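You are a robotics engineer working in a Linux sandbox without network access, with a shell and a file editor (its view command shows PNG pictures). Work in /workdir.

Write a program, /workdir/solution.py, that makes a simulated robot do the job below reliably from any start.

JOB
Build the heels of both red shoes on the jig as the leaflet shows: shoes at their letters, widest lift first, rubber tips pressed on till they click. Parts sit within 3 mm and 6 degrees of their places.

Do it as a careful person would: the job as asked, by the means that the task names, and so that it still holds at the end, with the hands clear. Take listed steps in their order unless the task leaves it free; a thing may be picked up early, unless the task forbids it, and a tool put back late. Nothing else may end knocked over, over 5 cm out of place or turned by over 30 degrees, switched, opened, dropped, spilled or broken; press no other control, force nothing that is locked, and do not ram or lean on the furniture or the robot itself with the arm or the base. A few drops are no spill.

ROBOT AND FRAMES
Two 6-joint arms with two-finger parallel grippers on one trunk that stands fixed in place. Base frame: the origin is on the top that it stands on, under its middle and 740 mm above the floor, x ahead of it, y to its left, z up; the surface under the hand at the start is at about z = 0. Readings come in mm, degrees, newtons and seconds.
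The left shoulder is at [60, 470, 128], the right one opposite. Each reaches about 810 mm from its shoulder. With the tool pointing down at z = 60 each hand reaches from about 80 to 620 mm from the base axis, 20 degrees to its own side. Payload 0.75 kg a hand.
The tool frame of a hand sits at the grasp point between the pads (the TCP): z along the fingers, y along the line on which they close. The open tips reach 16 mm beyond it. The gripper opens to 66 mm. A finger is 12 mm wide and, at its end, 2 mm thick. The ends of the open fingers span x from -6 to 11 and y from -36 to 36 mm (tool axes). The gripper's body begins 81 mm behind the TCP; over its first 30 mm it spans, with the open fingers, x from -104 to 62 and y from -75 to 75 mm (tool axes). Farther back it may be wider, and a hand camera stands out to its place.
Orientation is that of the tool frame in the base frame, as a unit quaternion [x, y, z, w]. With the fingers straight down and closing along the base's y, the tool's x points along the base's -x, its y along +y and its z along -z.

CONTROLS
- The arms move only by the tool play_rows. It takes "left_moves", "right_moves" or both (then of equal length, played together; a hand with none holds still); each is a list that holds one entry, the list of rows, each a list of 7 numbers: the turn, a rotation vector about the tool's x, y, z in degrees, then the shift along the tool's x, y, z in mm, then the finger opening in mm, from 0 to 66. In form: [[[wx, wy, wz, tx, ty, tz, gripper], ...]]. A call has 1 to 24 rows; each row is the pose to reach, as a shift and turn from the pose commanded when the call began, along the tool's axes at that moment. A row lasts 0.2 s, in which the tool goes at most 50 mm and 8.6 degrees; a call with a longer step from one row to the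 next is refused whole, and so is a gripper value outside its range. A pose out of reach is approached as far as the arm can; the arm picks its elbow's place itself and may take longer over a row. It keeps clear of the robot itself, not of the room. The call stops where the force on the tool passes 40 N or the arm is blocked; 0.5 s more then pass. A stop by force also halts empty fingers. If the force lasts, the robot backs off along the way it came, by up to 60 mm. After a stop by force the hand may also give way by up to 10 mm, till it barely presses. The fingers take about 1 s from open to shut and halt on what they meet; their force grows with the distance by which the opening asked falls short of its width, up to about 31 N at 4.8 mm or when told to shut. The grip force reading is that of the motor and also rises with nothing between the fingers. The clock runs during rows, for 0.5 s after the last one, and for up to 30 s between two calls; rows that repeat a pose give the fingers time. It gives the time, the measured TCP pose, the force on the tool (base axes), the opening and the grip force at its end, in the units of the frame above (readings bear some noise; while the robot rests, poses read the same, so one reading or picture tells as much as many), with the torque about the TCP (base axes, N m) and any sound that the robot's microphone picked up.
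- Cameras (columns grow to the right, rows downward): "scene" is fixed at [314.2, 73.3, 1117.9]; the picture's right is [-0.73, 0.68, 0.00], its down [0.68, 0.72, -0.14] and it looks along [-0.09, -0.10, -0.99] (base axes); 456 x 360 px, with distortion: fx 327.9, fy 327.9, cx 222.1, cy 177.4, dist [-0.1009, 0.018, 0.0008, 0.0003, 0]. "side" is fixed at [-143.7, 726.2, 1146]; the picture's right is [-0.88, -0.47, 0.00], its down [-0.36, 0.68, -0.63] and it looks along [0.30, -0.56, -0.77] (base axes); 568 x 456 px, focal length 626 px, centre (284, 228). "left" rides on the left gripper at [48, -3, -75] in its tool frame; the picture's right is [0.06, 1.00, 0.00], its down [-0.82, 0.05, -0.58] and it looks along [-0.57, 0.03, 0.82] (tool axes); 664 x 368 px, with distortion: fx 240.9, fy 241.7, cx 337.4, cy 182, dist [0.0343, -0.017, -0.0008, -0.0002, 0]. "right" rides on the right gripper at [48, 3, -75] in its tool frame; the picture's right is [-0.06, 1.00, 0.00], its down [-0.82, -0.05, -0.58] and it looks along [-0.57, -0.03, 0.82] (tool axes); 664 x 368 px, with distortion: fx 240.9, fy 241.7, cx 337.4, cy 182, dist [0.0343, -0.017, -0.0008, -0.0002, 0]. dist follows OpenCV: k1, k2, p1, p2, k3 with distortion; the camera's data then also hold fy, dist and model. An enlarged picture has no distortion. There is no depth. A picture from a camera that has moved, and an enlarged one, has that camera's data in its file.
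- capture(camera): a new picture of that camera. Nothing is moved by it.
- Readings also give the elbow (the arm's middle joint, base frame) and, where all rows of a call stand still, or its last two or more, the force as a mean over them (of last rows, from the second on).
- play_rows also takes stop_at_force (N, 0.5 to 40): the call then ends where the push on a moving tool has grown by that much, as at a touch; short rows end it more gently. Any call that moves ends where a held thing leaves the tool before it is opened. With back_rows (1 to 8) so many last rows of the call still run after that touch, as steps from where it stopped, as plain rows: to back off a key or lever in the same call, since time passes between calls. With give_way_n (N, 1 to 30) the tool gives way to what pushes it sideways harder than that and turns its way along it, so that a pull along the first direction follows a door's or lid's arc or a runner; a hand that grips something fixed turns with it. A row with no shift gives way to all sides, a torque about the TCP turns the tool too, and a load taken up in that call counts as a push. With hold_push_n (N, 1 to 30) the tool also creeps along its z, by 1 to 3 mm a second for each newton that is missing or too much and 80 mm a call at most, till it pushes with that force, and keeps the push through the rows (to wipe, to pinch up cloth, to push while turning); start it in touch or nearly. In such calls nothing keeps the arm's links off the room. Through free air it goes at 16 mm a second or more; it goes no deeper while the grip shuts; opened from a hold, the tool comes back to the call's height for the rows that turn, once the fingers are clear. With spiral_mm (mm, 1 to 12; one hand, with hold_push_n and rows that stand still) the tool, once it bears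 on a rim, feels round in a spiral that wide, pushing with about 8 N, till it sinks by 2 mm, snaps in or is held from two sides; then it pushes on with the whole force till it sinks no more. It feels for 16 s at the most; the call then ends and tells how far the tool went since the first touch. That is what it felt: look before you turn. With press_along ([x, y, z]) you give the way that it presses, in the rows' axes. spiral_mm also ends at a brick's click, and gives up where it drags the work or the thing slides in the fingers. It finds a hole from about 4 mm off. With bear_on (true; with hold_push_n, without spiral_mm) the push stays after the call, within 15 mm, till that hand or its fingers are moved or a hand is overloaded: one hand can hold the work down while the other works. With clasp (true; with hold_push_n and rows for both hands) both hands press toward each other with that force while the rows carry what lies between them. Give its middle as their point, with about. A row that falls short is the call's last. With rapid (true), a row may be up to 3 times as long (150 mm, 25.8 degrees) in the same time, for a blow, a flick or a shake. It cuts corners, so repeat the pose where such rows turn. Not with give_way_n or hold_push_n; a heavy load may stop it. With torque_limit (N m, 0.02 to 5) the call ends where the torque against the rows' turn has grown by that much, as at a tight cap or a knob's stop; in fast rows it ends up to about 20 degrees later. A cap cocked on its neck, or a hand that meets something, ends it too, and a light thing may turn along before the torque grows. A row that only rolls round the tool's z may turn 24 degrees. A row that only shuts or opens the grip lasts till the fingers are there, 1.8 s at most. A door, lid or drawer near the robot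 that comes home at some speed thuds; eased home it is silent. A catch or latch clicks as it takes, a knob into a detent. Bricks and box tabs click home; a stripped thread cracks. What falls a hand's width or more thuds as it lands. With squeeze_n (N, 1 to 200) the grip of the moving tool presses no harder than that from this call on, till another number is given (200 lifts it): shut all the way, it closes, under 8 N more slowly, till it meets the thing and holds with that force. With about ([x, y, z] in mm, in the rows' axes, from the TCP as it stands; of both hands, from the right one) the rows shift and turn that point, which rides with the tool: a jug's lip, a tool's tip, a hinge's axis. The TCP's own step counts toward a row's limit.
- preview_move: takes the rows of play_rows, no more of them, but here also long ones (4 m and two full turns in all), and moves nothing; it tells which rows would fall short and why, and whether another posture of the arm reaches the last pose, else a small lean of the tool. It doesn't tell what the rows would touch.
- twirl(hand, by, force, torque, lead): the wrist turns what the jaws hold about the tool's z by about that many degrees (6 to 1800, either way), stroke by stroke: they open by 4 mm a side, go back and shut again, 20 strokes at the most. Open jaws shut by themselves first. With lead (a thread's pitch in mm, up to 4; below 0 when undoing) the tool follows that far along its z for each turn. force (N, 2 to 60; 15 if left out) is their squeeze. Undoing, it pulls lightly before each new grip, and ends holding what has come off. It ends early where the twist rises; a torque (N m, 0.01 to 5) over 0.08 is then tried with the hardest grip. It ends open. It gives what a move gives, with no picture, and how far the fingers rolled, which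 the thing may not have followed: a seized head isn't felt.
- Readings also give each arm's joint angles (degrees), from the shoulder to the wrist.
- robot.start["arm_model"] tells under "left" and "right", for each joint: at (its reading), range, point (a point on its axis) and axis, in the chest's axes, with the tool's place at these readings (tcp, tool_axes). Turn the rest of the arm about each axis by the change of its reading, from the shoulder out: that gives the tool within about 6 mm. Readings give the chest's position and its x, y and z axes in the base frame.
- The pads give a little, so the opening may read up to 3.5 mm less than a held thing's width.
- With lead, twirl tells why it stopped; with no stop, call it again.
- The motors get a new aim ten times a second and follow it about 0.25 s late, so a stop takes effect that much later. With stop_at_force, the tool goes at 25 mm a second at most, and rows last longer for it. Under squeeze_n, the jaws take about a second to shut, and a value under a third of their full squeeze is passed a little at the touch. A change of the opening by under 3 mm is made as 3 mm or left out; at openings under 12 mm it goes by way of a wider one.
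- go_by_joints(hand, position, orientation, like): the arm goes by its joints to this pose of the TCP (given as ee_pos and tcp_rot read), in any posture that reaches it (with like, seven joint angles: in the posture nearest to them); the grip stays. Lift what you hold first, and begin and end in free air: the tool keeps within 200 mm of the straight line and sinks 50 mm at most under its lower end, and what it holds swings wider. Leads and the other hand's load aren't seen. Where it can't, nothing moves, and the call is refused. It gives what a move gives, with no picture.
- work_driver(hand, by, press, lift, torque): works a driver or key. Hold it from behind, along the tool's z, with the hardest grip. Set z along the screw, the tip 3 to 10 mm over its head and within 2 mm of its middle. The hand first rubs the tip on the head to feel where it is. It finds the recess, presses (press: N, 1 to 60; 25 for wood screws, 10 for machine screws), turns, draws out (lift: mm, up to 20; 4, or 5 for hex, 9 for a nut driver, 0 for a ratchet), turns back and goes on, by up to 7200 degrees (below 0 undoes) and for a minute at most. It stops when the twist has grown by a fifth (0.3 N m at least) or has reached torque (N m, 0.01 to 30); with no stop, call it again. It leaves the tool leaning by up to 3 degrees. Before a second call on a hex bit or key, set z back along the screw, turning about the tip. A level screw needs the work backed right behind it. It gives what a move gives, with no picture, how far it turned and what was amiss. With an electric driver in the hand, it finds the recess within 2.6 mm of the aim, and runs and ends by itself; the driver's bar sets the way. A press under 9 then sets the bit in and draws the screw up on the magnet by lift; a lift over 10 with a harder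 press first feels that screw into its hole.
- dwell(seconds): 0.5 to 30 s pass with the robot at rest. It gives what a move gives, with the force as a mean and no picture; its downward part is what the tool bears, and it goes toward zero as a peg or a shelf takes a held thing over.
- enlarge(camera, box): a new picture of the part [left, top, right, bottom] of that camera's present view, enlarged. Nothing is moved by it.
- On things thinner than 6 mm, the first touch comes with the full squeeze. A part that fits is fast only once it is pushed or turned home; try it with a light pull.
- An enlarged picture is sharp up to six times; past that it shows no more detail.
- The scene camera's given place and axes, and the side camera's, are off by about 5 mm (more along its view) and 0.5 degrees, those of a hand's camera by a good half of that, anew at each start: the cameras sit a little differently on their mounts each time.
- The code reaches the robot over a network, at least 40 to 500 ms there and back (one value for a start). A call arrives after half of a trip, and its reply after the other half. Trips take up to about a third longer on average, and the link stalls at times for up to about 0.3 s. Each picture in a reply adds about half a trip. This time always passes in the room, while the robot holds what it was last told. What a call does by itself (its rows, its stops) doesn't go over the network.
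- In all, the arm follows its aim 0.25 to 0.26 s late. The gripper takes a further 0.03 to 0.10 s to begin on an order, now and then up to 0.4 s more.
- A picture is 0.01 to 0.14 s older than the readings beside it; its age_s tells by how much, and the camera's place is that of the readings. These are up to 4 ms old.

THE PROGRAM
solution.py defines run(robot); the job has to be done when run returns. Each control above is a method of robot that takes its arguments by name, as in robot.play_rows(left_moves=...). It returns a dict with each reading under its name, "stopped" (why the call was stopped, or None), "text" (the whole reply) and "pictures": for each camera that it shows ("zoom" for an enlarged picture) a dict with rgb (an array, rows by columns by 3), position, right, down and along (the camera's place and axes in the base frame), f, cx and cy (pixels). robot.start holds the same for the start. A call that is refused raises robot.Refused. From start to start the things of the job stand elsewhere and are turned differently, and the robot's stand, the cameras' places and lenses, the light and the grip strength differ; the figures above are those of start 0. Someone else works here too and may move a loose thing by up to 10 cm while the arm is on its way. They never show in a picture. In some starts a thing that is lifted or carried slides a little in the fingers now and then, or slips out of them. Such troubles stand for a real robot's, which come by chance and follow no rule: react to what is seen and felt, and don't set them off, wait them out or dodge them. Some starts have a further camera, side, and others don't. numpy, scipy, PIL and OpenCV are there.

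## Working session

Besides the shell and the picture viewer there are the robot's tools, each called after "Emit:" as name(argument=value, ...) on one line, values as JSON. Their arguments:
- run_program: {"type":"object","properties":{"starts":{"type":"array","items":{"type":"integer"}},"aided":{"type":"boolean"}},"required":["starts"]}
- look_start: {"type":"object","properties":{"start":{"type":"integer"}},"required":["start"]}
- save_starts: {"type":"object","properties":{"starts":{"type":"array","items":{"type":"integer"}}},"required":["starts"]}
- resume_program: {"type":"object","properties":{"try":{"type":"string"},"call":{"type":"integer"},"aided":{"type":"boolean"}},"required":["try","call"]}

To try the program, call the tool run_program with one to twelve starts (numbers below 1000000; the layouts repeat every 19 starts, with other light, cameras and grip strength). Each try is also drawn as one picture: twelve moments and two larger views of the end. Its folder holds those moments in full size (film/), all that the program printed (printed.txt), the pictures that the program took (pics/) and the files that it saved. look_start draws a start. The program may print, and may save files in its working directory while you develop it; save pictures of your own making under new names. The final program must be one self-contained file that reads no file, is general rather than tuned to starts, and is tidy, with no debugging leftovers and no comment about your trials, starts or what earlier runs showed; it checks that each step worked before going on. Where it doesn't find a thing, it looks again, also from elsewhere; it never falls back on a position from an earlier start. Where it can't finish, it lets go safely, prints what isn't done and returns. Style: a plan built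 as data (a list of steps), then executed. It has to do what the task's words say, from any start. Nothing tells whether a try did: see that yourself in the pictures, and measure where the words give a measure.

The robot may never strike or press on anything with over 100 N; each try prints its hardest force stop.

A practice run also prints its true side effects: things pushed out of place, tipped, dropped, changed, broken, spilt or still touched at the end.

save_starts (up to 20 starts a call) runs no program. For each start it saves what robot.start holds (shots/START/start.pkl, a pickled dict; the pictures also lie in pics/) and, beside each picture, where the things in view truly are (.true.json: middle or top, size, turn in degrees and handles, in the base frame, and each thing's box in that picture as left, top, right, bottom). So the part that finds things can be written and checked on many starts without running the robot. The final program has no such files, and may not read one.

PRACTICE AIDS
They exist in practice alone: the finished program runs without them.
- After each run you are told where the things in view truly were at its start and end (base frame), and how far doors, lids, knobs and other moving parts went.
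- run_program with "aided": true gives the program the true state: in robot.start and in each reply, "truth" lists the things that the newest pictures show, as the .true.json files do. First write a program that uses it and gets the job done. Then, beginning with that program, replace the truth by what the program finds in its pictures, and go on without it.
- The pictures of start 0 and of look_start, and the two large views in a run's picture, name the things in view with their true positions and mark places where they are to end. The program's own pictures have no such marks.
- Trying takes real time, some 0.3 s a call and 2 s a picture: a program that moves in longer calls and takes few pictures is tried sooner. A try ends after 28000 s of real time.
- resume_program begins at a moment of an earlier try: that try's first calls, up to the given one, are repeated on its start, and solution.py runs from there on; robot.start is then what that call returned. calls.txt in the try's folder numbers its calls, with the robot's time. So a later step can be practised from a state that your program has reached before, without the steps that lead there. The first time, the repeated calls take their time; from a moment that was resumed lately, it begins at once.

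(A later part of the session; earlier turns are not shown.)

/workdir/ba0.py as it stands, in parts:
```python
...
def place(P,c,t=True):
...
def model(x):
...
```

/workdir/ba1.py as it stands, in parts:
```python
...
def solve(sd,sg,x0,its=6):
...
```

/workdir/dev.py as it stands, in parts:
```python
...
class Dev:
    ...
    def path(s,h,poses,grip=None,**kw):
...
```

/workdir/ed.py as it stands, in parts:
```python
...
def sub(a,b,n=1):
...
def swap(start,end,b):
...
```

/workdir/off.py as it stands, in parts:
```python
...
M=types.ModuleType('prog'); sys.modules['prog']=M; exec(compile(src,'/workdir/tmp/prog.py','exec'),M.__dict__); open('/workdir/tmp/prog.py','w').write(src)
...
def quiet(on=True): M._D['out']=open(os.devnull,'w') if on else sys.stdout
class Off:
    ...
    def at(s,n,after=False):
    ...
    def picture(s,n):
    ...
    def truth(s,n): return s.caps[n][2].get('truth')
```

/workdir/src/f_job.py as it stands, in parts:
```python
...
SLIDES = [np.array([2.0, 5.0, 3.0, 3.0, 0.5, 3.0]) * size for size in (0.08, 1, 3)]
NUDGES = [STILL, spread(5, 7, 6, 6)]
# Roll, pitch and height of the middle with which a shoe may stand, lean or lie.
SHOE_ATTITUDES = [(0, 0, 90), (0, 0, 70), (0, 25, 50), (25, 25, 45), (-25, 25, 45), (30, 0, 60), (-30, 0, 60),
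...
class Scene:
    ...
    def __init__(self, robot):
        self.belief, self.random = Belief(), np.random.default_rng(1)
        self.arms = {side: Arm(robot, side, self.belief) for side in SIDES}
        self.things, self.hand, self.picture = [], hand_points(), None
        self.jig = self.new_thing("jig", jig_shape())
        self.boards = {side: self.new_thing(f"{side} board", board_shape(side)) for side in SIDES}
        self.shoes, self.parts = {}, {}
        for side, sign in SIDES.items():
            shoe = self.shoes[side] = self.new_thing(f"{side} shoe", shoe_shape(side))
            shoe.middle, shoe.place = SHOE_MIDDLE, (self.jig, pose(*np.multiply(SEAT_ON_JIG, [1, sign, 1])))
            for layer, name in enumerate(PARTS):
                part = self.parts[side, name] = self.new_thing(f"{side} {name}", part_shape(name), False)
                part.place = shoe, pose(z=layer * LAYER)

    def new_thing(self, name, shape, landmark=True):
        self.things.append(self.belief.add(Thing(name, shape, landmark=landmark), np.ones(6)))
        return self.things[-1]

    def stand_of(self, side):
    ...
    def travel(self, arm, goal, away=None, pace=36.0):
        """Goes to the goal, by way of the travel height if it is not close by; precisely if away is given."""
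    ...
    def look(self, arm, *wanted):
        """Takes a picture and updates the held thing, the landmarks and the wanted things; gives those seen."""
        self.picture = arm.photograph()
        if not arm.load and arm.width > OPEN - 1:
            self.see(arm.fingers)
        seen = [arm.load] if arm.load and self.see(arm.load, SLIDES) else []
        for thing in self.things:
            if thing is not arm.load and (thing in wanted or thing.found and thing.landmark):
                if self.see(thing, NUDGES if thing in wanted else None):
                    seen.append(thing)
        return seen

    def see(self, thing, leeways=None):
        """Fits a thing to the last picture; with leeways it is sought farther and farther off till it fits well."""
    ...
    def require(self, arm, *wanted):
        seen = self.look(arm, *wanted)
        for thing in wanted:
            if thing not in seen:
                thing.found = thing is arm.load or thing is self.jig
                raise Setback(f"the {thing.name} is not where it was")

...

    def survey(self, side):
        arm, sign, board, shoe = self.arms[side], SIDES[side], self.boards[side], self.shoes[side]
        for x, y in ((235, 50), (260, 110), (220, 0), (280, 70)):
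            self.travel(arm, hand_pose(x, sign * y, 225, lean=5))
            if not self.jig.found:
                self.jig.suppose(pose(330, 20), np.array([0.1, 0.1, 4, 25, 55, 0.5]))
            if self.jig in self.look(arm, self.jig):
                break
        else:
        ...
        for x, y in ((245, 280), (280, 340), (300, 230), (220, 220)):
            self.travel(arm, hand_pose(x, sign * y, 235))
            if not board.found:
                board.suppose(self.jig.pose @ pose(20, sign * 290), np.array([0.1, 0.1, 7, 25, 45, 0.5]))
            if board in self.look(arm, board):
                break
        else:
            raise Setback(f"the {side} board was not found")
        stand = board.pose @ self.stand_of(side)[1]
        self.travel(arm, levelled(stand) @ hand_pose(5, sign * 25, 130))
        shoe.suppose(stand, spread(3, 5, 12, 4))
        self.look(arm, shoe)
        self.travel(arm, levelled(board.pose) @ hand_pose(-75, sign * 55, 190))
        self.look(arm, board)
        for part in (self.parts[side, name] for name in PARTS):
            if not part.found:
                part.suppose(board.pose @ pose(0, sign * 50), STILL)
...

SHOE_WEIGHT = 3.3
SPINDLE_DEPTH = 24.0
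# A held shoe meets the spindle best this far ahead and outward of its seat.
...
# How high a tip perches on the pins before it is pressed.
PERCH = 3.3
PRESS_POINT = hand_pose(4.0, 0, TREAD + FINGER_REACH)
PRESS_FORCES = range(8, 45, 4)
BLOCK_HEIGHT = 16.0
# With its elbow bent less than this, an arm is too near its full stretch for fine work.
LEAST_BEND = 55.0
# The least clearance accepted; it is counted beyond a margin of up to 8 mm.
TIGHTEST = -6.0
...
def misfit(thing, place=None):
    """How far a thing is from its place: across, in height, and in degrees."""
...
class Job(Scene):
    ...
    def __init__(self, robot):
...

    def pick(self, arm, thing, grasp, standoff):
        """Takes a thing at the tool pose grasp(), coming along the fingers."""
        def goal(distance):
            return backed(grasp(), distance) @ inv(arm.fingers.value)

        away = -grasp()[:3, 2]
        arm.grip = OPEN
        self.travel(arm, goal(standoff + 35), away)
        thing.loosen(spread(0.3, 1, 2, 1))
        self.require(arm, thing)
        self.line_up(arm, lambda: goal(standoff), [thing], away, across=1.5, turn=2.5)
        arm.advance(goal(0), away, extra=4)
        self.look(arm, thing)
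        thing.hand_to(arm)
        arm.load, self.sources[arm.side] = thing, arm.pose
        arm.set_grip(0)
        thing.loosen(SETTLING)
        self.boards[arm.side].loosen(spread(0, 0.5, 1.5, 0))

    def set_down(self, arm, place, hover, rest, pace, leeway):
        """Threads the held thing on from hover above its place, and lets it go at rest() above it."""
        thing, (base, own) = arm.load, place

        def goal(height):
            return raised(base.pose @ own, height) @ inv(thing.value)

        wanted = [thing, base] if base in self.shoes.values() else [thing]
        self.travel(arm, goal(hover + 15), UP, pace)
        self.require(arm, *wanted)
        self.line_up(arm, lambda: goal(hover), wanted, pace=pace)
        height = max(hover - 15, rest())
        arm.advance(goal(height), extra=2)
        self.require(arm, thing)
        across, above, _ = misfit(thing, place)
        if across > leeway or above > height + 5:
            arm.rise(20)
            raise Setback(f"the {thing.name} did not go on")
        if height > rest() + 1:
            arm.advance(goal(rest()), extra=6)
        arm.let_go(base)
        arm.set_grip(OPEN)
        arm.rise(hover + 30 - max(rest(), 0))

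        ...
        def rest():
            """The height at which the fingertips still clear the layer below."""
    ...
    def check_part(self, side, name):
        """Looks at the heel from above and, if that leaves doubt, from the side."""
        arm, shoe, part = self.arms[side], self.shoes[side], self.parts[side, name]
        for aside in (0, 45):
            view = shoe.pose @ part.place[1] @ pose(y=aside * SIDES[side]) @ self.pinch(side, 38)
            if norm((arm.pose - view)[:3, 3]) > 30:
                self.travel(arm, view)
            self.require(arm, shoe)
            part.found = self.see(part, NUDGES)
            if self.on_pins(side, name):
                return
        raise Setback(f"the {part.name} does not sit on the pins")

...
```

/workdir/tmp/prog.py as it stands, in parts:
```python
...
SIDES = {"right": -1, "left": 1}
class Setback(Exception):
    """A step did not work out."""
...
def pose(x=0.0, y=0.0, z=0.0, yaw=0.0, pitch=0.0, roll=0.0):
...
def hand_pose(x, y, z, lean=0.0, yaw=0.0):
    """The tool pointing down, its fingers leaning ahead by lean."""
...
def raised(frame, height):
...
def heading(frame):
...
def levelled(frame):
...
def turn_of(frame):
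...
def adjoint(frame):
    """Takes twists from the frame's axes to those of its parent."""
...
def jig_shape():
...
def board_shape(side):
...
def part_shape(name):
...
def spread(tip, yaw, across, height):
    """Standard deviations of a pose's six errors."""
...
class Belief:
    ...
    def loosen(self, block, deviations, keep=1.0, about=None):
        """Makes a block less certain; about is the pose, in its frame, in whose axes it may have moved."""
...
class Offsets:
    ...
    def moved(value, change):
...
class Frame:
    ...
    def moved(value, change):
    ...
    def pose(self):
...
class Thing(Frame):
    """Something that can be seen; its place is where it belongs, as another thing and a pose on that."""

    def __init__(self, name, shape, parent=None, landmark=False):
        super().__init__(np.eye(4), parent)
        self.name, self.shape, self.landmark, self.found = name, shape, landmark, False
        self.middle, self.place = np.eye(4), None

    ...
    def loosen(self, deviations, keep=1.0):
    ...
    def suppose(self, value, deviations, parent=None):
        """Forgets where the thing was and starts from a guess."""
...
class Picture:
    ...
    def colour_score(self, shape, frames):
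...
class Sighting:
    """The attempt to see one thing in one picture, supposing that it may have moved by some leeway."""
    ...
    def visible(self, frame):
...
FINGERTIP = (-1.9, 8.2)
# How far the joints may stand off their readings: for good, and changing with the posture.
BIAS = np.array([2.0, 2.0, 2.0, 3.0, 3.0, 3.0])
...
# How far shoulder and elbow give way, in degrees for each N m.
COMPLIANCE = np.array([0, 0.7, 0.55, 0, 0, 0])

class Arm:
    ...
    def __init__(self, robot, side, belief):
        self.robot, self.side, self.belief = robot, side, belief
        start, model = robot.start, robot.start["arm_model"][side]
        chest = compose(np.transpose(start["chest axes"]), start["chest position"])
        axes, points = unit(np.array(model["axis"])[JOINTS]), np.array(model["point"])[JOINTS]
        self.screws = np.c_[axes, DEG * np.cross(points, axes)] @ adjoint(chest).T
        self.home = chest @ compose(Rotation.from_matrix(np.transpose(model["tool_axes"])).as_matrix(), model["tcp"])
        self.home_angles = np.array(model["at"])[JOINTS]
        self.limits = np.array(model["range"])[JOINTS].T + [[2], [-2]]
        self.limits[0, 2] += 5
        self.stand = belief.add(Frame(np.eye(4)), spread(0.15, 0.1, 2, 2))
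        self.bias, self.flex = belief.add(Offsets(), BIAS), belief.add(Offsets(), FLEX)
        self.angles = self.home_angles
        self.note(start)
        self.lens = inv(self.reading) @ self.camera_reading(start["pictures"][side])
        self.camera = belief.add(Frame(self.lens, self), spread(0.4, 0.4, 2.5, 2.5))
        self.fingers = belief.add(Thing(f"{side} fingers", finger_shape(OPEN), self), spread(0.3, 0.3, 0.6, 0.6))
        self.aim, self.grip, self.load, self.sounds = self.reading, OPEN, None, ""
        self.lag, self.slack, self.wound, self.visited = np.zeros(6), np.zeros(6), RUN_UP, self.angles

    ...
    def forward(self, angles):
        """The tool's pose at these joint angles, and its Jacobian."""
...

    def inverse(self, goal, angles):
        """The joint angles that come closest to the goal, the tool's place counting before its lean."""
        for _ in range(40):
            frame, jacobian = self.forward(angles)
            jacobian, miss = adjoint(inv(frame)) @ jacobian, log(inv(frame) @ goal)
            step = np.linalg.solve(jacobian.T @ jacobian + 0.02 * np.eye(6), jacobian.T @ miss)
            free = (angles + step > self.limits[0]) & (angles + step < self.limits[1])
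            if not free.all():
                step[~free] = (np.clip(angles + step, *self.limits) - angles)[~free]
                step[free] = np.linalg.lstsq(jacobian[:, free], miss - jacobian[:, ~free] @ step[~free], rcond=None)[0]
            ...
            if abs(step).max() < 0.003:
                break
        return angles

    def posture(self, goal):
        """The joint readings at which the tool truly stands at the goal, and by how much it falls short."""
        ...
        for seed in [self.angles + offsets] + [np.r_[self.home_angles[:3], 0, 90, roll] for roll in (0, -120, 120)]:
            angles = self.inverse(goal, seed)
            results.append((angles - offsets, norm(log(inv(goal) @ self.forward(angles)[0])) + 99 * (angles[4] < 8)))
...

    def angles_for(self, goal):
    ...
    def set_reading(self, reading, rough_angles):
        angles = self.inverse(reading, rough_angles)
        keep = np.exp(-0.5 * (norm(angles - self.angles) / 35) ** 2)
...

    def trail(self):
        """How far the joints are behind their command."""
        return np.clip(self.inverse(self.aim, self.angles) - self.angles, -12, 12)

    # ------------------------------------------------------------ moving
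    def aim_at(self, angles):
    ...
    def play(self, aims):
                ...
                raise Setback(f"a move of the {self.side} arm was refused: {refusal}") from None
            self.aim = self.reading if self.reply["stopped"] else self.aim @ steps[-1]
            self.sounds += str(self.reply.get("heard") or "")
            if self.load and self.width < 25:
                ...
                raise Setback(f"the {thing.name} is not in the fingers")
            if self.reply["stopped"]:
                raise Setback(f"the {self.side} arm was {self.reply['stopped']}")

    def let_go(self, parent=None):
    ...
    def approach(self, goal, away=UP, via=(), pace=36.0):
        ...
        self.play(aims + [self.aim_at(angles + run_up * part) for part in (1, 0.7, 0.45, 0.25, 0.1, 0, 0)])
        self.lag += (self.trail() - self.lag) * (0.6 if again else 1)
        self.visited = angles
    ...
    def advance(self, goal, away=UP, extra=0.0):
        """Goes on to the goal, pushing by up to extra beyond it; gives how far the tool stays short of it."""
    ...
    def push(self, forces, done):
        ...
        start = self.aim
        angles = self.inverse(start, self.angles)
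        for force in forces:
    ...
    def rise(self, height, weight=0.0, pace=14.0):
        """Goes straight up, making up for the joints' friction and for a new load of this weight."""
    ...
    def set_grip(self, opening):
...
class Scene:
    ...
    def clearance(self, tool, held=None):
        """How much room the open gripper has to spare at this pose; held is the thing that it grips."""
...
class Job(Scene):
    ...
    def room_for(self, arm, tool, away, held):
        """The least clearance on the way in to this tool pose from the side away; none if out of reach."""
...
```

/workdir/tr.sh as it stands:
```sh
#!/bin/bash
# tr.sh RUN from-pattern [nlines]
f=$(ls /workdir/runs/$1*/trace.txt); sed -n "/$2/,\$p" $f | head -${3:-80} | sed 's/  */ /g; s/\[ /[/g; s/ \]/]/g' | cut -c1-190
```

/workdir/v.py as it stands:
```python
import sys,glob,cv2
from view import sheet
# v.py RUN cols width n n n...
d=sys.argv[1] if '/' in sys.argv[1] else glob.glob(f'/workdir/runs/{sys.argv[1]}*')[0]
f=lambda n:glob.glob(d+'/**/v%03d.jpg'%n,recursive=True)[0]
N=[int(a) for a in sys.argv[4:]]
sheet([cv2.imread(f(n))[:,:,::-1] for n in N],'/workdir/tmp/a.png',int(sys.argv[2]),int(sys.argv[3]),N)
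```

View /workdir/tmp/a.png

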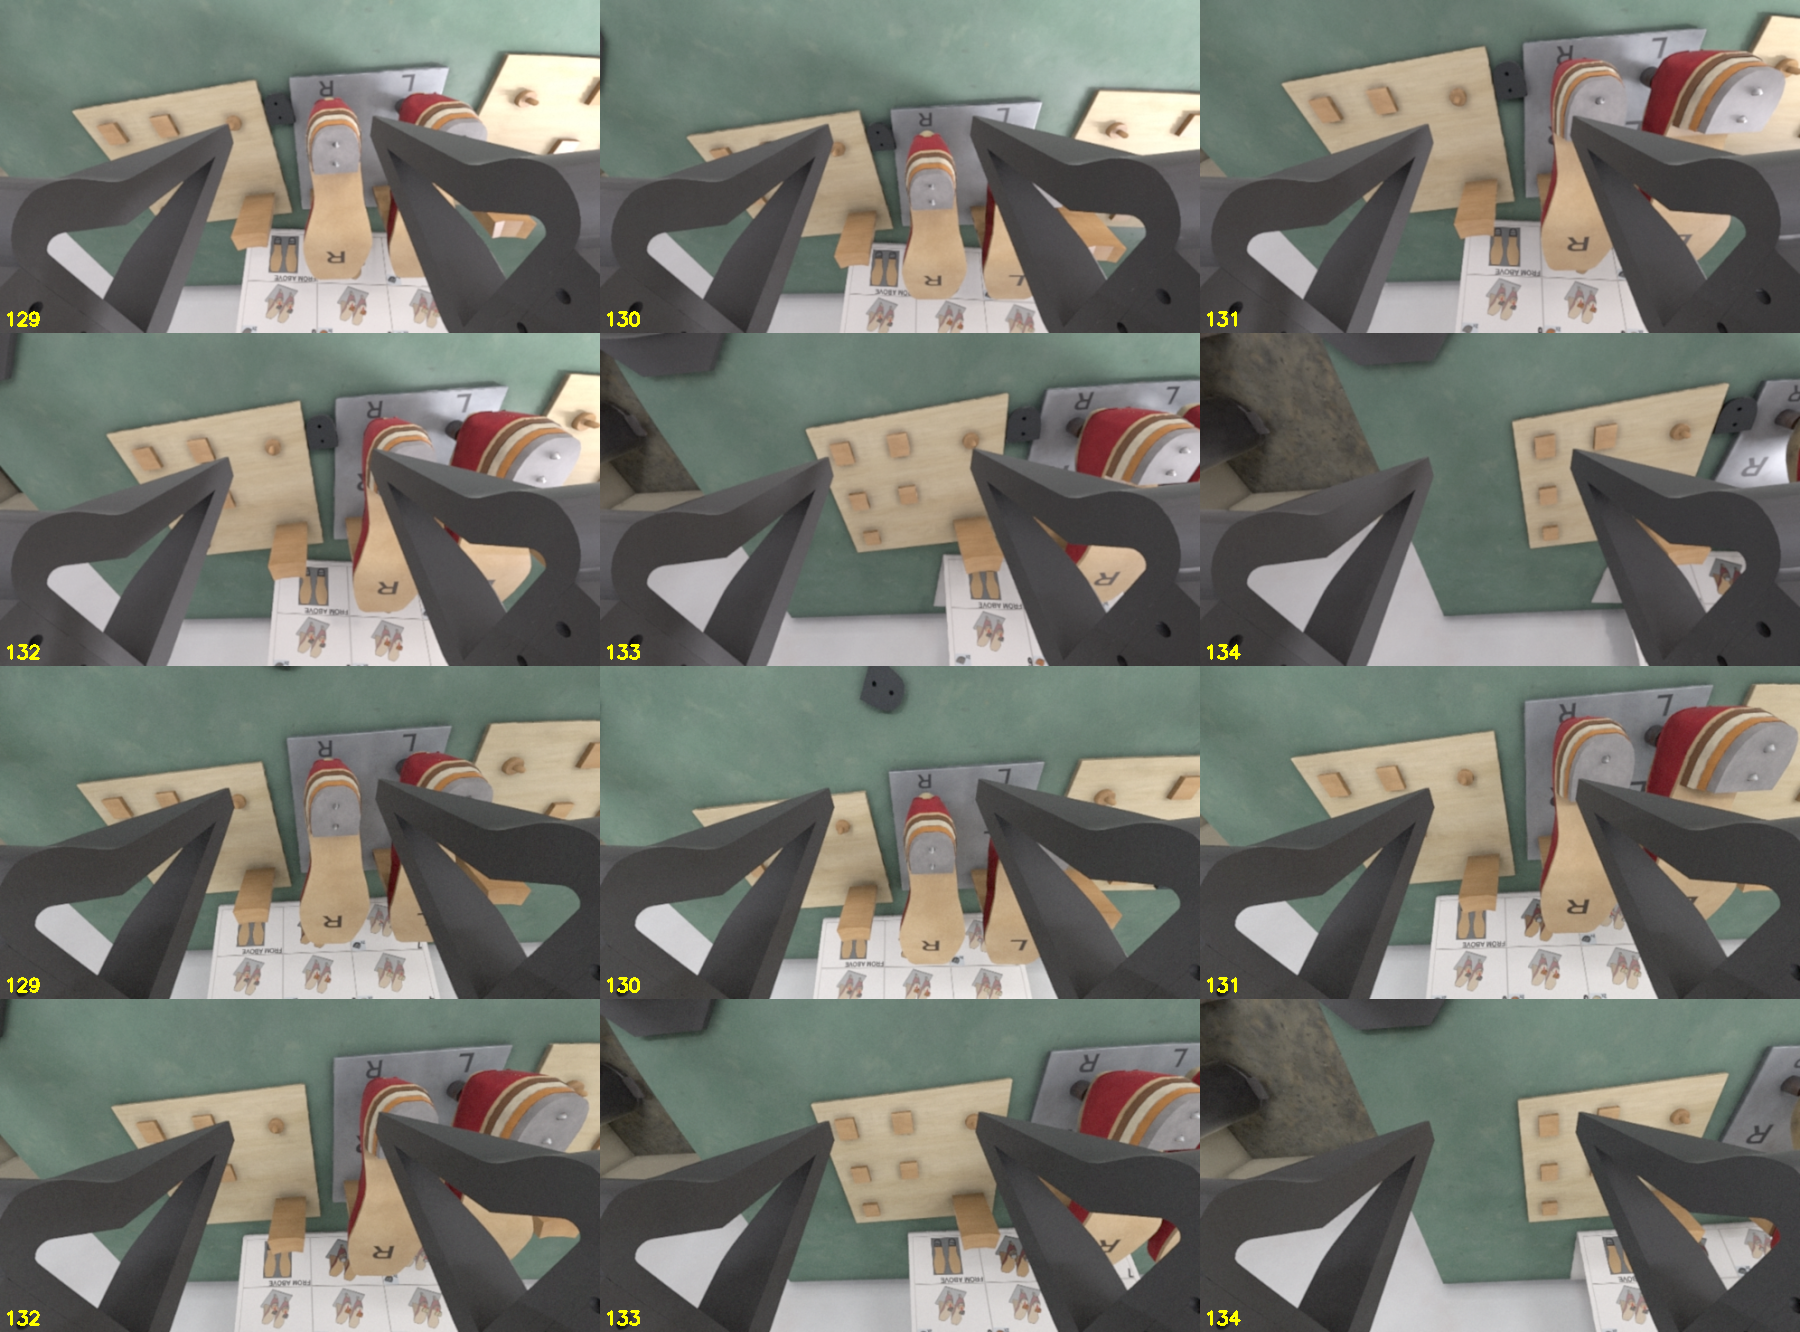

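```bash
cd /workdir && ./tr.sh 019_start5 'STEP set the left shoe' 60 | sed -n '12,52p' | cut -c1-170; cat t29.py | head -30
```

```text
 + jig n64 sup0.69 sur2 col0.16 in room [328.2 70.9 0.5] ypr[0.2 0. -0.1] sd [0.1 0.1 0.2 1.1 1.1 0.3]
 + left shoe n111 sup0.88 sur4 col0.44 in room [252.1 267.7 97.4] ypr[-1.4 0. -0.3] sd [0.1 0.1 0.2 1.4 1.1 0.4]
 play left 10 t160 [303.6 263.7 130.7] ypr[-1.2 -12.2 -0.3] trail [-1.3 -2.8 4.6] F [0.6 -0.8 1.8] w 66.0 
PIC 22 left call 61 tool [303.3 263.8 130.6] ypr[-1.3 -12.2 -0.2] cpu 45
 + jig n60 sup0.68 sur3 col0.15 in room [328.1 70.9 0.5] ypr[0.2 0. -0.1] sd [0.1 0.1 0.2 1.1 1.1 0.3]
 + left shoe n110 sup0.93 sur2 col0.44 in room [252. 267.9 97.6] ypr[-1.4 0. -0.3] sd [0.1 0.1 0.2 1.4 1.1 0.4]
 play left 10 t164 [310.5 263.3 99.1] ypr[-1.7 -12.2 -0.1] trail [-0.5 -3. 4.4] F [-0.7 -0.9 2.] w 66.0 
 == advance -0.3 miss [0.4 0.4 -0.2]
PIC 23 left call 63 tool [310.3 263.3 98.8] ypr[-1.7 -12.3 -0.] cpu 45
 - jig n38 sup0.50 sur5 col0.08
 + left shoe n92 sup0.97 sur3 col0.44 in room [252.1 267.9 97.6] ypr[-1.4 0.1 -0.3] sd [0.1 0.1 0.2 1.3 1.1 0.4]
 play left 1 t167 [310.7 263.5 98.3] ypr[-1.5 -12.2 -0.] trail [-0.3 -2.5 3.9] F [-0.3 -0.2 4.7] w 50.8 
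 play left 12 t170 [312.6 262.6 169.7] ypr[-1.3 -12.3 -0.2] trail [-3.7 1. -10.4] F [0.1 -0.4 -6.1] w 50.8 
PIC 24 left call 66 tool [312.8 262.6 170.1] ypr[-1.3 -12.3 -0.1] cpu 46
 + left shoe n87 sup0.92 sur1 col0.41 in hand [-57.1 3.2 12.1] ypr[0.1 12.4 -0.5] sd [0.2 0.2 0.2 0.6 0.6 0.6]
 play left 21 t176 [257.5 179.7 170.1] ypr[-0. -12.3 1.3] trail [-2.3 -2.3 1.5] F [0.1 0. -1.5] w 50.7 
PIC 25 left call 68 tool [257.5 179.9 170.1] ypr[-0.1 -12.3 1.3] cpu 46
 - left shoe n80 sup0.39 sur25 col0.26
 + left shoe n78 sup0.95 sur1 col0.40 WIDE5 in hand [-55.6 2.4 16.6] ypr[0.9 16.4 0.2] sd [0.2 0.2 0.2 0.6 0.6 0.6]
 + jig n31 sup0.90 sur1 col0.00 WIDE5 in room [327.7 71. -0.8] ypr[3.2 -1.5 3.4] sd [0.9 1.2 1. 2. 2.7 3.]
 play left 20 t184 [298.2 113.5 159.3] ypr[1.4 -17.7 3.5] trail [-2.3 -1.6 1.6] F [0.4 -0.4 0.1] w 50.7 
PIC 26 left call 70 tool [298. 113.5 159.2] ypr[1.3 -17.7 3.7] cpu 48
 + left shoe n78 sup0.95 sur0 col0.39 in hand [-55.6 2.3 16.6] ypr[0.9 16.4 0.2] sd [0.2 0.2 0.2 0.6 0.6 0.6]
 play left 10 t187 [296.8 111.6 143.9] ypr[1. -17.7 3.8] trail [-3.2 -2.5 1.4] F [-0.2 -0.2 -0.6] w 50.7 
PIC 27 left call 72 tool [296.9 111.8 143.8] ypr[0.9 -17.8 3.9] cpu 49
 + left shoe n78 sup0.92 sur0 col0.39 in hand [-55.5 2.3 16.6] ypr[0.9 16.4 0.1] sd [0.2 0.2 0.2 0.6 0.6 0.6]
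 play left 6 t190 [298.7 111.3 131.2] ypr[1.5 -17.7 3.3] trail [-1.8 -3.3 3.7] F [0.9 -2. 0.6] w 50.7 
 play left 3 t192 [298.8 110.8 129.7] ypr[1.7 -17.8 3.1] trail [-1.6 -3.8 4.2] F [0.6 -2.2 1.9] w 50.7 
 == advance 0.7 miss [1.2 -1.6 0.7]
PIC 28 left call 75 tool [298.9 111. 129.5] ypr[1.6 -17.9 3.2] cpu 49
 + left shoe n78 sup0.96 sur0 col0.39 in hand [-55.5 2.3 16.7] ypr[1. 16.5 0.2] sd [0.2 0.2 0.2 0.6 0.6 0.6]
 play left 7 t195 [300.8 107.8 120.1] ypr[2. -18.4 2.1] trail [0.4 -6.8 9.6] F [1.2 -3.8 5.6] w 50.7 
 play left 3 t196 [301. 106.5 115.5] ypr[2.4 -18.7 1.8] trail [0.6 -8.1 11.] F [0.3 -5.1 8.6] w 50.7 
 == advance 3.5 miss [3.3 -5.9 3.5]
 play left 1 t198 [300. 109.8 110.4] ypr[1.9 -18.4 3.1] trail [-0.4 -4.8 5.9] F [-0.3 -2. 2.3] w 65.8 
 play left 11 t201 [301.7 108.8 170.5] ypr[2.1 -18.8 3.5] trail [-2. 0.3 -9.1] F [-1.1 -0.5 -3.2] w 65.6 
 play left 9 t204 [234.7 129.8 193.2] ypr[3.5 -0.4 0.6] trail [-0.4 -2.9 -2.3] F [1.5 -6.1 1.3] w 65.6 
PIC 29 left call 81 tool [234.5 129.9 193.2] ypr[3.4 -0.5 0.7] cpu 49
 + jig n98 sup0.88 sur23 col0.20 in room [327.3 73.2 0.3] ypr[0.8 1.9 1.1] sd [0.4 0.4 0.3 1.9 2.3 2.2]
 + right shoe n77 sup0.69 sur45 col0.30 in jig [-83.5 -51.7 112.] ypr[-0. -0.2 -0.4] sd [0.2 0.1 0.1 0.2 0.2 0.3]
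 - left shoe n141 sup0.26 sur7 col0.41
"believed thimble offset from the spindle at each look with the shoe held low"
from off import *
quiet(); np.set_printoptions(precision=1,suppress=True,linewidth=200)
for d in sorted(sum((glob.glob(f'/workdir/runs/{r}*') for r in sys.argv[1:]),[])):
    O=Off(d[14:]); out={'left':[], 'right':[]}
    for n in O.snaps:
        j=O.at(n,True); a=O.arm
        if a.load and 'shoe' in a.load.name:
            rel=M.inv(j.jig.pose@a.load.place[1])@a.load.pose
            if rel[2,3]<38 and np.hypot(*rel[:2,3])<20:
                th=(rel@M.pose(10,0,-80))[:3,3]-[10,0,-80]; out[a.side].append('%s%s'%(th,'p%.0f'%M.turn_of(rel)[1]))
    for s in out: print(d[14:],s[0],*out[s][-8:])
```

```bash
cd /workdir && for f in runs/01[89]*/trace.txt; do echo -n "${f:5:12} "; awk '/STEP set the/{on=1} /STEP put/{on=0} on&&/^PIC/{p=$2;s=substr($3,1,1);h=0} on&&/shoe.* in hand/{h=1} on&&h&&/ jig n/{printf "%s%s%s:%s,%s%s ", $1,s,p,$3,substr($4,4),($7~/WIDE/?"W":"")}' $f; echo; done; python v.py 019_start5 2 900 15 25 26 16
```

```text
018_start10/ +r12:n50,1.00 +l21:n28,1.00 
018_start11/ +r12:n56,0.95 +l25:n30,1.00 
018_start12/ +r12:n47,0.94 
018_start13/ +r12:n54,0.96 +l21:n27,1.00 
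018_start14/ +r12:n47,0.98 +r17:n37,0.97 +r22:n42,0.90 
018_start15/ +r12:n52,0.98 
018_start7/t +r12:n53,0.92 
018_start9/t +r12:n54,0.98 
019_start11/ +r12:n56,0.96 +l22:n30,0.97 
019_start14/ +r12:n48,0.92 +l23:n32,0.91 
019_start17/ +r23:n57,0.95 +l32:n32,0.97 
019_start2/t +r27:n47,0.98 +r41:n54,0.96 
019_start5/t +r13:n52,0.98 +l25:n31,0.90W 
019_start6/t +r12:n52,0.98 
```

View /workdir/tmp/a.png

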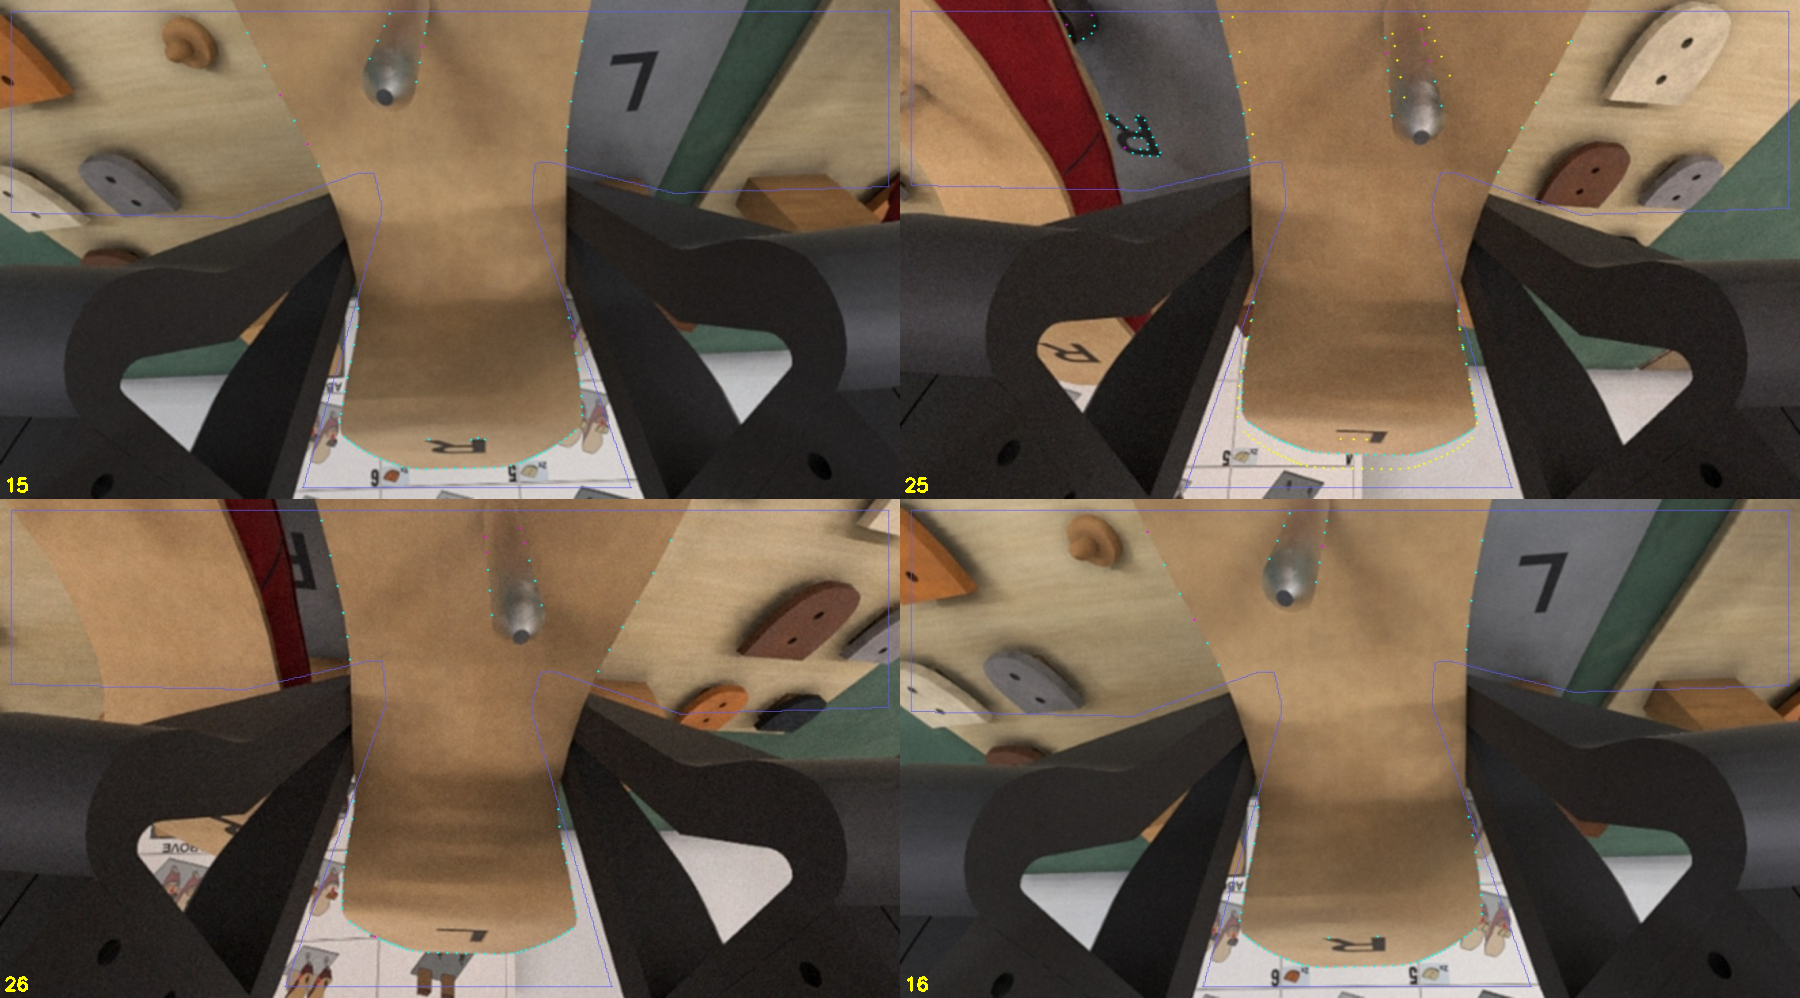

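```bash
cd /workdir && cat > t40.py <<'E'
from off import *
quiet()
for n in (13,25):
    O=Off('019_start5'); P=O.picture(n); j=O.job; a=O.arm; sh=a.load; sg=M.SIDES[a.side]; j.jig.value=M.levelled(j.jig.value)
    print(a.side)
    for dx in (-45,-75,-105):
        row=[]
        for dy in (60,90,120,150):
            a.angles=a.angles_for(j.jig.pose@sh.place[1]@M.pose(dx,dy*sg,60)@M.inv(sh.value)); a.remainder=np.eye(4)
            S=M.Sighting(P,j.jig,j.things); v=S.visible(S.expected); row.append('%3d col%.2f'%(len(v),P.colour_score(j.jig.shape,S.expected)*0))
        print(dx,[r[:3] for r in row])
E
python t40.py
```

```text
right
-45 [' 44', ' 66', ' 78', ' 86']
-75 [' 60', ' 88', '108', '123']
-105 [' 79', '114', '132', '151']
left
-45 [' 27', ' 37', ' 60', ' 81']
-75 [' 39', ' 52', ' 81', '108']
-105 [' 64', ' 91', '129', '151']
```

```bash
cd /workdir && cat > t41.py <<'E'
from off import *
quiet()
for run in ('019_start2','019_start11','019_start14'):
    O=Off(run); j=O.at(9,True); a=j.arms['right']; sh=j.shoes['right']; print(run,a.bias.value.round(1))
    for lean in (12,18,24):
        g=M.pose(58,3.6,2)@M.hand_pose(0,0,0,lean); T=j.jig.pose@sh.place[1]@g
        print(' ',lean,[int(a.angles_for(M.raised(T,h))[2]) for h in (0,31,55,86)],'room %.1f'%j.room_for(a,T,M.UP,sh), 'own %.1f'%j.clearance(sh.pose@g,sh))
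E
python t41.py
```

```text
019_start2 [ 0.1 -0.  -0.   2.6 -3.3  1.5]
  12 [49, 42, 35, 12] room 47.6 own 23.3
  18 [54, 48, 42, 31] room 49.2 own 28.5
  24 [58, 53, 48, 39] room 49.0 own 32.9
019_start11 [-0.7 -1.   0.7  4.6 -2.2 -1.3]
  12 [49, 42, 35, 18] room 33.4 own 20.9
  18 [54, 48, 42, 31] room 35.8 own 13.8
  24 [58, 53, 48, 39] room 38.0 own 7.5
019_start14 [-0.8  0.2 -0.3  0.7  1.6 -2.5]
  12 [52, 45, 39, 25] room 38.1 own 20.9
  18 [56, 50, 45, 35] room 39.5 own 13.8
  24 [60, 55, 50, 42] room 33.9 own 7.5
```

```bash
cd /workdir && cat > t42.py <<'E'
"believed shoe pose on the jig: at the check after mounting, and at the end; truth"
from off import *
quiet(); np.set_printoptions(precision=1,suppress=True,linewidth=200); A={s:[] for s in M.SIDES}
for d in sorted(sum((glob.glob(f'/workdir/runs/{r}*') for r in sys.argv[1:]),[])):
    if not os.path.exists(d+'/rec.pkl'): continue
    O=Off(d[14:])
    for s in M.SIDES:
        prev=None; line=[]
        for n,(side,w,a,b) in O.snaps.items():
            if side!=s: continue
            if prev==s+' shoe' and b['arms'][s][4] is None and w==[s+' shoe']:
                j=O.at(n,True); sh=j.shoes[s]; v=M.inv(j.jig.pose)@sh.pose; T=O.truth(n) or []
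                t=[t for t in T if s+' red' in t['name']]; g=[t for t in T if 'jig' in t['name']]
                e=np.r_[v[:3,3]*[1,M.SIDES[s],1]-M.SEAT_ON_JIG,M.turn_of(v)]
                line.append('%s true %s'%(e,np.array(t[0]['centre'])-g[0]['centre'] if t and g else ''))
                if abs(e).max()<3: A[s].append(e)
            prev=b['arms'][s][4]
        print('%-12s'%d[14:],s[0],*line)
for s in A: print(s,np.mean(A[s],0),np.std(A[s],0))
E
python t42.py 018 019 | cut -c1-220
```

```text
018_start10  r [ 0.6 -0.2  0.1 -0.5 -0.1 -0.2] true [  0. -52.  30.]
018_start10  l [ 0.5 -0.1 -0.1  0.2 -0.1  0. ] true [ 0. 53. 30.]
018_start11  r [ 0.9 -0.3  0.3 -0.5  0.1 -0.1] true [  0. -52.  30.]
018_start11  l [ 1.  -0.3 -0.7  0.2 -0.3  0.1] true [ 0. 52. 30.]
018_start12  r [ 0.7 -0.1  0.3 -0.5  0.  -0.1] true [  0. -52.  30.]
018_start12  l [ 0.8 -0.4 -0.4  0.  -0.1  0. ] true [ 0. 53. 30.]
018_start13  r [ 0.4 -0.  -0.2 -0.4 -0.3 -0.3] true [  0. -53.  30.]
018_start13  l [ 0.5 -1.  -0.2  1.  -0.2  0.8] true [ 0. 53. 30.]
018_start14  r [ 0.4 -0.1  0.6 -0.4  0.1 -0.1] true [  0. -52.  30.]
018_start14  l [ 0.5 -0.  -0.3 -0.2 -0.1 -0.4] true [ 0. 52. 30.]
018_start15  r [ 0.5  0.7 -0.3  0.  -0.2  0.2] true [  0. -52.  30.]
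018_start15  l [ 0.6 -0.5 -0.3  0.7 -0.2  0.2] true [ 0. 53. 30.]
018_start7   r [ 0.5 -0.2  0.8 -0.5  0.  -0.2] true [  0. -53.  30.]
018_start7   l [ 0.3 -0.4 -0.8  0.2 -0.3  0.1] true [ 0. 52. 30.]
018_start9   r [ 0.5  0.1  0.2 -0.2 -0.  -0.1] true [  0. -52.  30.]
018_start9   l [ 0.4 -0.7 -0.3  0.7 -0.1  0.3] true [ 0. 53. 30.]
019_start11  r [ 1.  -0.5  0.3 -0.7  0.1 -0.3] true [  0. -53.  30.]
019_start11  l [ 1.  -0.5 -0.2  0.4 -0.2  0.2] true [ 0. 53. 30.]
019_start14  r [ 0.5  0.2  0.6 -0.3  0.   0. ] true [  0. -52.  30.]
019_start14  l [ 0.7 -0.6 -0.3  0.1 -0.1  0.1] true [ 0. 53. 30.]
019_start17  r [ 0.5  0.7  0.  -0.6 -0.2  0.1] true [  0. -53.  30.]
019_start17  l [ 0.6  0.5 -0.4  0.4 -0.2 -0.1] true [ 0. 53. 30.]
019_start2   r [ 41.8 124.  -16.6  -0.7  -0.1  -2.4] true [  41. -180.   14.] [ 3.6  1.2  2.5 -0.5 -0.7 -0.7] true [  0. -53.  30.] [ 0.7 -1.4  0.4 -1.1 -0.  -1.1] true [  0. -53.  30.]
019_start2   l [ 1.   0.1  0.1  0.8 -0.1  0.3] true [ 0. 53. 30.]
019_start5   r [ 0.7  0.2  0.2 -0.5  0.  -0. ] true [  0. -53.  30.]
019_start5   l [ -0.6 -29.9 -22.7  -6.6  -9.    7.7] true [ 1. 32. 20.] [ 0.8  0.3 -1.2 -0.1 -0.1  0.1] true [ 0. 52. 30.]
019_start6   r [ 0.5 -0.2  0.2 -0.5 -0.1 -0.3] true [  0. -53.  30.]
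019_start6   l [ 0.8 -0.4 -0.3  0.5 -0.1  0.2] true [ 0. 53. 30.]
right [ 0.6 -0.1  0.3 -0.5 -0.  -0.2] [0.2 0.5 0.3 0.2 0.1 0.3]
left [ 0.7 -0.3 -0.4  0.4 -0.2  0.1] [0.2 0.4 0.3 0.3 0.1 0.3]
```

```bash
cd /workdir && python - <<'E'
from ed import *
# --- arm: reach limit, resync
sub('''        self.limits = np.array(model["range"])[JOINTS].T + [[2], [-2]]
        self.limits[0, 2] += 5
''','''        self.range = np.array(model["range"], float)[JOINTS].T
        self.limits = self.range + [[2], [-2]]
        self.limits[0, 2] = FULL_STRETCH
''')
sub('''# How far the joints may stand off their readings: for good''','''# The elbow's bend at the arm's longest reach, and the least with which it does fine work.
FULL_STRETCH, LEAST_BEND = 26.0, 55.0
# How far the joints may stand off their readings: for good''')
sub('''# With its elbow bent less than this, an arm is too near its full stretch for fine work.
LEAST_BEND = 55.0
''','')
swap('    def inverse(self, goal, angles):','    def posture(self','''    def inverse(self, goal, angles, limits):
        """The joint angles that come closest to the goal, the tool's place counting before its lean."""
        for _ in range(40):
            frame, jacobian = self.forward(angles)
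            jacobian, miss = adjoint(inv(frame)) @ jacobian, log(inv(frame) @ goal)
            step = np.linalg.solve(jacobian.T @ jacobian + 0.02 * np.eye(6), jacobian.T @ miss)
            free = (angles + step > limits[0]) & (angles + step < limits[1])
            if not free.all():
                step[~free] = (np.clip(angles + step, *limits) - angles)[~free]
                step[free] = np.linalg.lstsq(jacobian[:, free], miss - jacobian[:, ~free] @ step[~free], rcond=None)[0]
            angles = np.clip(angles + step / max(1, abs(step).max() / 15), *limits)
            if abs(step).max() < 0.003:
                break
        return angles

''')
sub("angles = self.inverse(goal, seed)","angles = self.inverse(goal, seed, self.limits)")
sub("angles = self.inverse(reading, rough_angles)","angles = self.inverse(reading, rough_angles, self.range)")
sub('''    def trail(self):
        """How far the joints are behind their command."""
        return np.clip(self.inverse(self.aim, self.angles) - self.angles, -12, 12)
''','''    def trail(self):
        """How far the joints are behind their command."""
        return self.inverse(self.aim, self.angles, self.range) - self.angles
''')
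sub("self.lag += (self.trail() - self.lag) * (0.6 if again else 1)","self.lag += (np.clip(self.trail(), -12, 12) - self.lag) * (0.6 if again else 1)")
sub("angles = self.inverse(start, self.angles)","angles = self.angles + self.trail()")
sub('''            self.aim = self.reading if self.reply["stopped"] else self.aim @ steps[-1]
''','''            stopped, short = self.reply["stopped"], "out of reach" in self.reply["text"]
            self.aim = self.reading if stopped else self.aim_at(self.angles) if short else self.aim @ steps[-1]
''')
sub('''            if self.reply["stopped"]:
                raise Setback(f"the {self.side} arm was {self.reply['stopped']}")
''','''            if stopped or short:
                raise Setback(f"the {self.side} arm was {stopped or 'out of reach'}")
''')
sub("COMPLIANCE = np.array([0, 0.7, 0.55, 0, 0, 0])","COMPLIANCE = np.array([0, 0.39, 0.305, 0, 0, 0])")
sub("SHOE_WEIGHT = 3.3\n","# The pull that draws a shoe off its peg.\nSHOE_WEIGHT = 6.0\n")
sub("PRESS_FORCES = range(8, 45, 4)","PRESS_FORCES = range(13, 35, 3)")
sub("PERCH = 3.3","PERCH = 2.4")

# --- things: nudges
sub('''    def __init__(self, name, shape, parent=None, landmark=False):
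        super().__init__(np.eye(4), parent)
        self.name, self.shape, self.landmark, self.found = name, shape, landmark, False
''','''    def __init__(self, name, shape, parent=None, landmark=False, nudge=None):
        super().__init__(np.eye(4), parent)
        self.name, self.shape, self.landmark, self.nudge, self.found = name, shape, landmark, nudge, False
''')
sub('''NUDGES = [STILL, spread(5, 7, 6, 6)]
''','''NUDGE, FLAT_NUDGE = spread(5, 7, 6, 6), spread(0, 3, 6, 0)
''')
sub('''self.new_thing("jig", jig_shape())''','''self.new_thing("jig", jig_shape(), nudge=FLAT_NUDGE)''')
sub('''self.new_thing(f"{side} board", board_shape(side))''','''self.new_thing(f"{side} board", board_shape(side), nudge=FLAT_NUDGE)''')
sub("part_shape(name), False)","part_shape(name), landmark=False)")
sub('''    def new_thing(self, name, shape, landmark=True):
        self.things.append(self.belief.add(Thing(name, shape, landmark=landmark), np.ones(6)))''','''    def new_thing(self, name, shape, landmark=True, nudge=NUDGE):
        self.things.append(self.belief.add(Thing(name, shape, None, landmark, nudge), np.ones(6)))''')
sub("if self.see(thing, NUDGES if thing in wanted else None):","if self.see(thing, [STILL, thing.nudge] if thing in wanted else None):")
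sub("part.found = self.see(part, NUDGES)","part.found = self.see(part, [STILL, NUDGE])")
sub("thing.found = thing is arm.load or thing is self.jig","thing.found = thing is arm.load")

swap('    def survey(self, side):','        stand = board.pose @ self.stand_of(side)[1]','''    def locate_plate(self, side, plate, guess):
        """Looks for the jig or a board; unless it is known already, it is sought all around this guess."""
        arm, sign = self.arms[side], SIDES[side]
        for back, out in ((100, 0), (70, 80), (130, -50), (40, -30), (160, 60)):
            x, y = guess[0, 3] - back, sign * guess[1, 3] + out
            self.travel(arm, hand_pose(np.clip(x, 150, 380), sign * np.clip(y, 50, 450), 230, lean=3))
            if not plate.found:
                plate.suppose(guess, np.array([0.1, 0.1, 6, 30, 50, 0.5]))
            if plate in self.look(arm, plate):
                return
        plate.found = False
        raise Setback(f"the {plate.name} was not found")

    def regain(self, side, plate):
        """Finds the jig or a board anew after it has been moved."""
        plate.found = False
        self.locate_plate(side, plate, pose(*plate.pose[:2, 3], yaw=heading(plate.pose)))

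    def survey(self, side):
        arm, sign, board, shoe = self.arms[side], SIDES[side], self.boards[side], self.shoes[side]
        self.locate_plate(side, self.jig, pose(330, 20))
        self.locate_plate(side, board, self.jig.pose @ pose(20, sign * 280))
''')

# --- picking and setting down
sub('''    def pick(self, arm, thing, grasp, standoff):
        """Takes a thing at the tool pose grasp(), coming along the fingers."""''','''    def pick(self, arm, thing, grasp, standoff, widest=OPEN):
        """Takes a thing at the tool pose grasp(), coming along the fingers."""''')
sub('''        self.boards[arm.side].loosen(spread(0, 0.5, 1.5, 0))
''','''        self.boards[arm.side].loosen(spread(0, 0.5, 1.5, 0))
        if arm.width > widest:
            arm.let_go()
            arm.set_grip(OPEN)
            raise Setback(f"the fingers closed on more than the {thing.name}")
''')
swap('''        height = max(hover - 15, rest())
''','''        arm.let_go(base)
''','''        height = hover
        while height > rest() + 1:
            height = max(height - 15, rest()) if height == hover else rest()
            arm.advance(goal(height), extra=2 if height > rest() or not thing.landmark else 6)
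            self.require(arm, thing)
            across, above, _ = misfit(thing, place)
            if across > leeway or above > height + 5:
                arm.rise(hover - above + 5)
                raise Setback(f"the {thing.name} did not go on")
''')
E
grep -n "def set_down" -A32 src/f_job.py
```

```text
297:    def set_down(self, arm, place, hover, rest, pace, leeway):
298-        """Threads the held thing on from hover above its place, and lets it go at rest() above it."""
299-        thing, (base, own) = arm.load, place
300-
301-        def goal(height):
302-            return raised(base.pose @ own, height) @ inv(thing.value)
303-
304-        wanted = [thing, base] if base in self.shoes.values() else [thing]
305-        self.travel(arm, goal(hover + 15), UP, pace)
306-        self.require(arm, *wanted)
307-        self.line_up(arm, lambda: goal(hover), wanted, pace=pace)
308-        height = hover
309-        while height > rest() + 1:
310-            height = max(height - 15, rest()) if height == hover else rest()
311-            arm.advance(goal(height), extra=2 if height > rest() or not thing.landmark else 6)
312-            self.require(arm, thing)
313-            across, above, _ = misfit(thing, place)
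314-            if across > leeway or above > height + 5:
315-                arm.rise(hover - above + 5)
316-                raise Setback(f"the {thing.name} did not go on")
317-        arm.let_go(base)
318-        arm.set_grip(OPEN)
319-        arm.rise(hover + 30 - max(rest(), 0))
320-
321-    # ------------------------------------------------------------ the shoes
322-
323-    def room_for(self, arm, tool, away, held):
324-        """The least clearance on the way in to this tool pose from the side away; none if out of reach."""
325-        poses = [pose(*distance * away) @ tool for distance in (0, 25, 55)]
326-        room = min(self.clearance(each, held) for each in poses)
327-        return room if room > TIGHTEST and all(arm.posture(each)[1] < 1 for each in poses[::2]) else -np.inf
328-
329-    def shoe_place(self, side, grasp):
```

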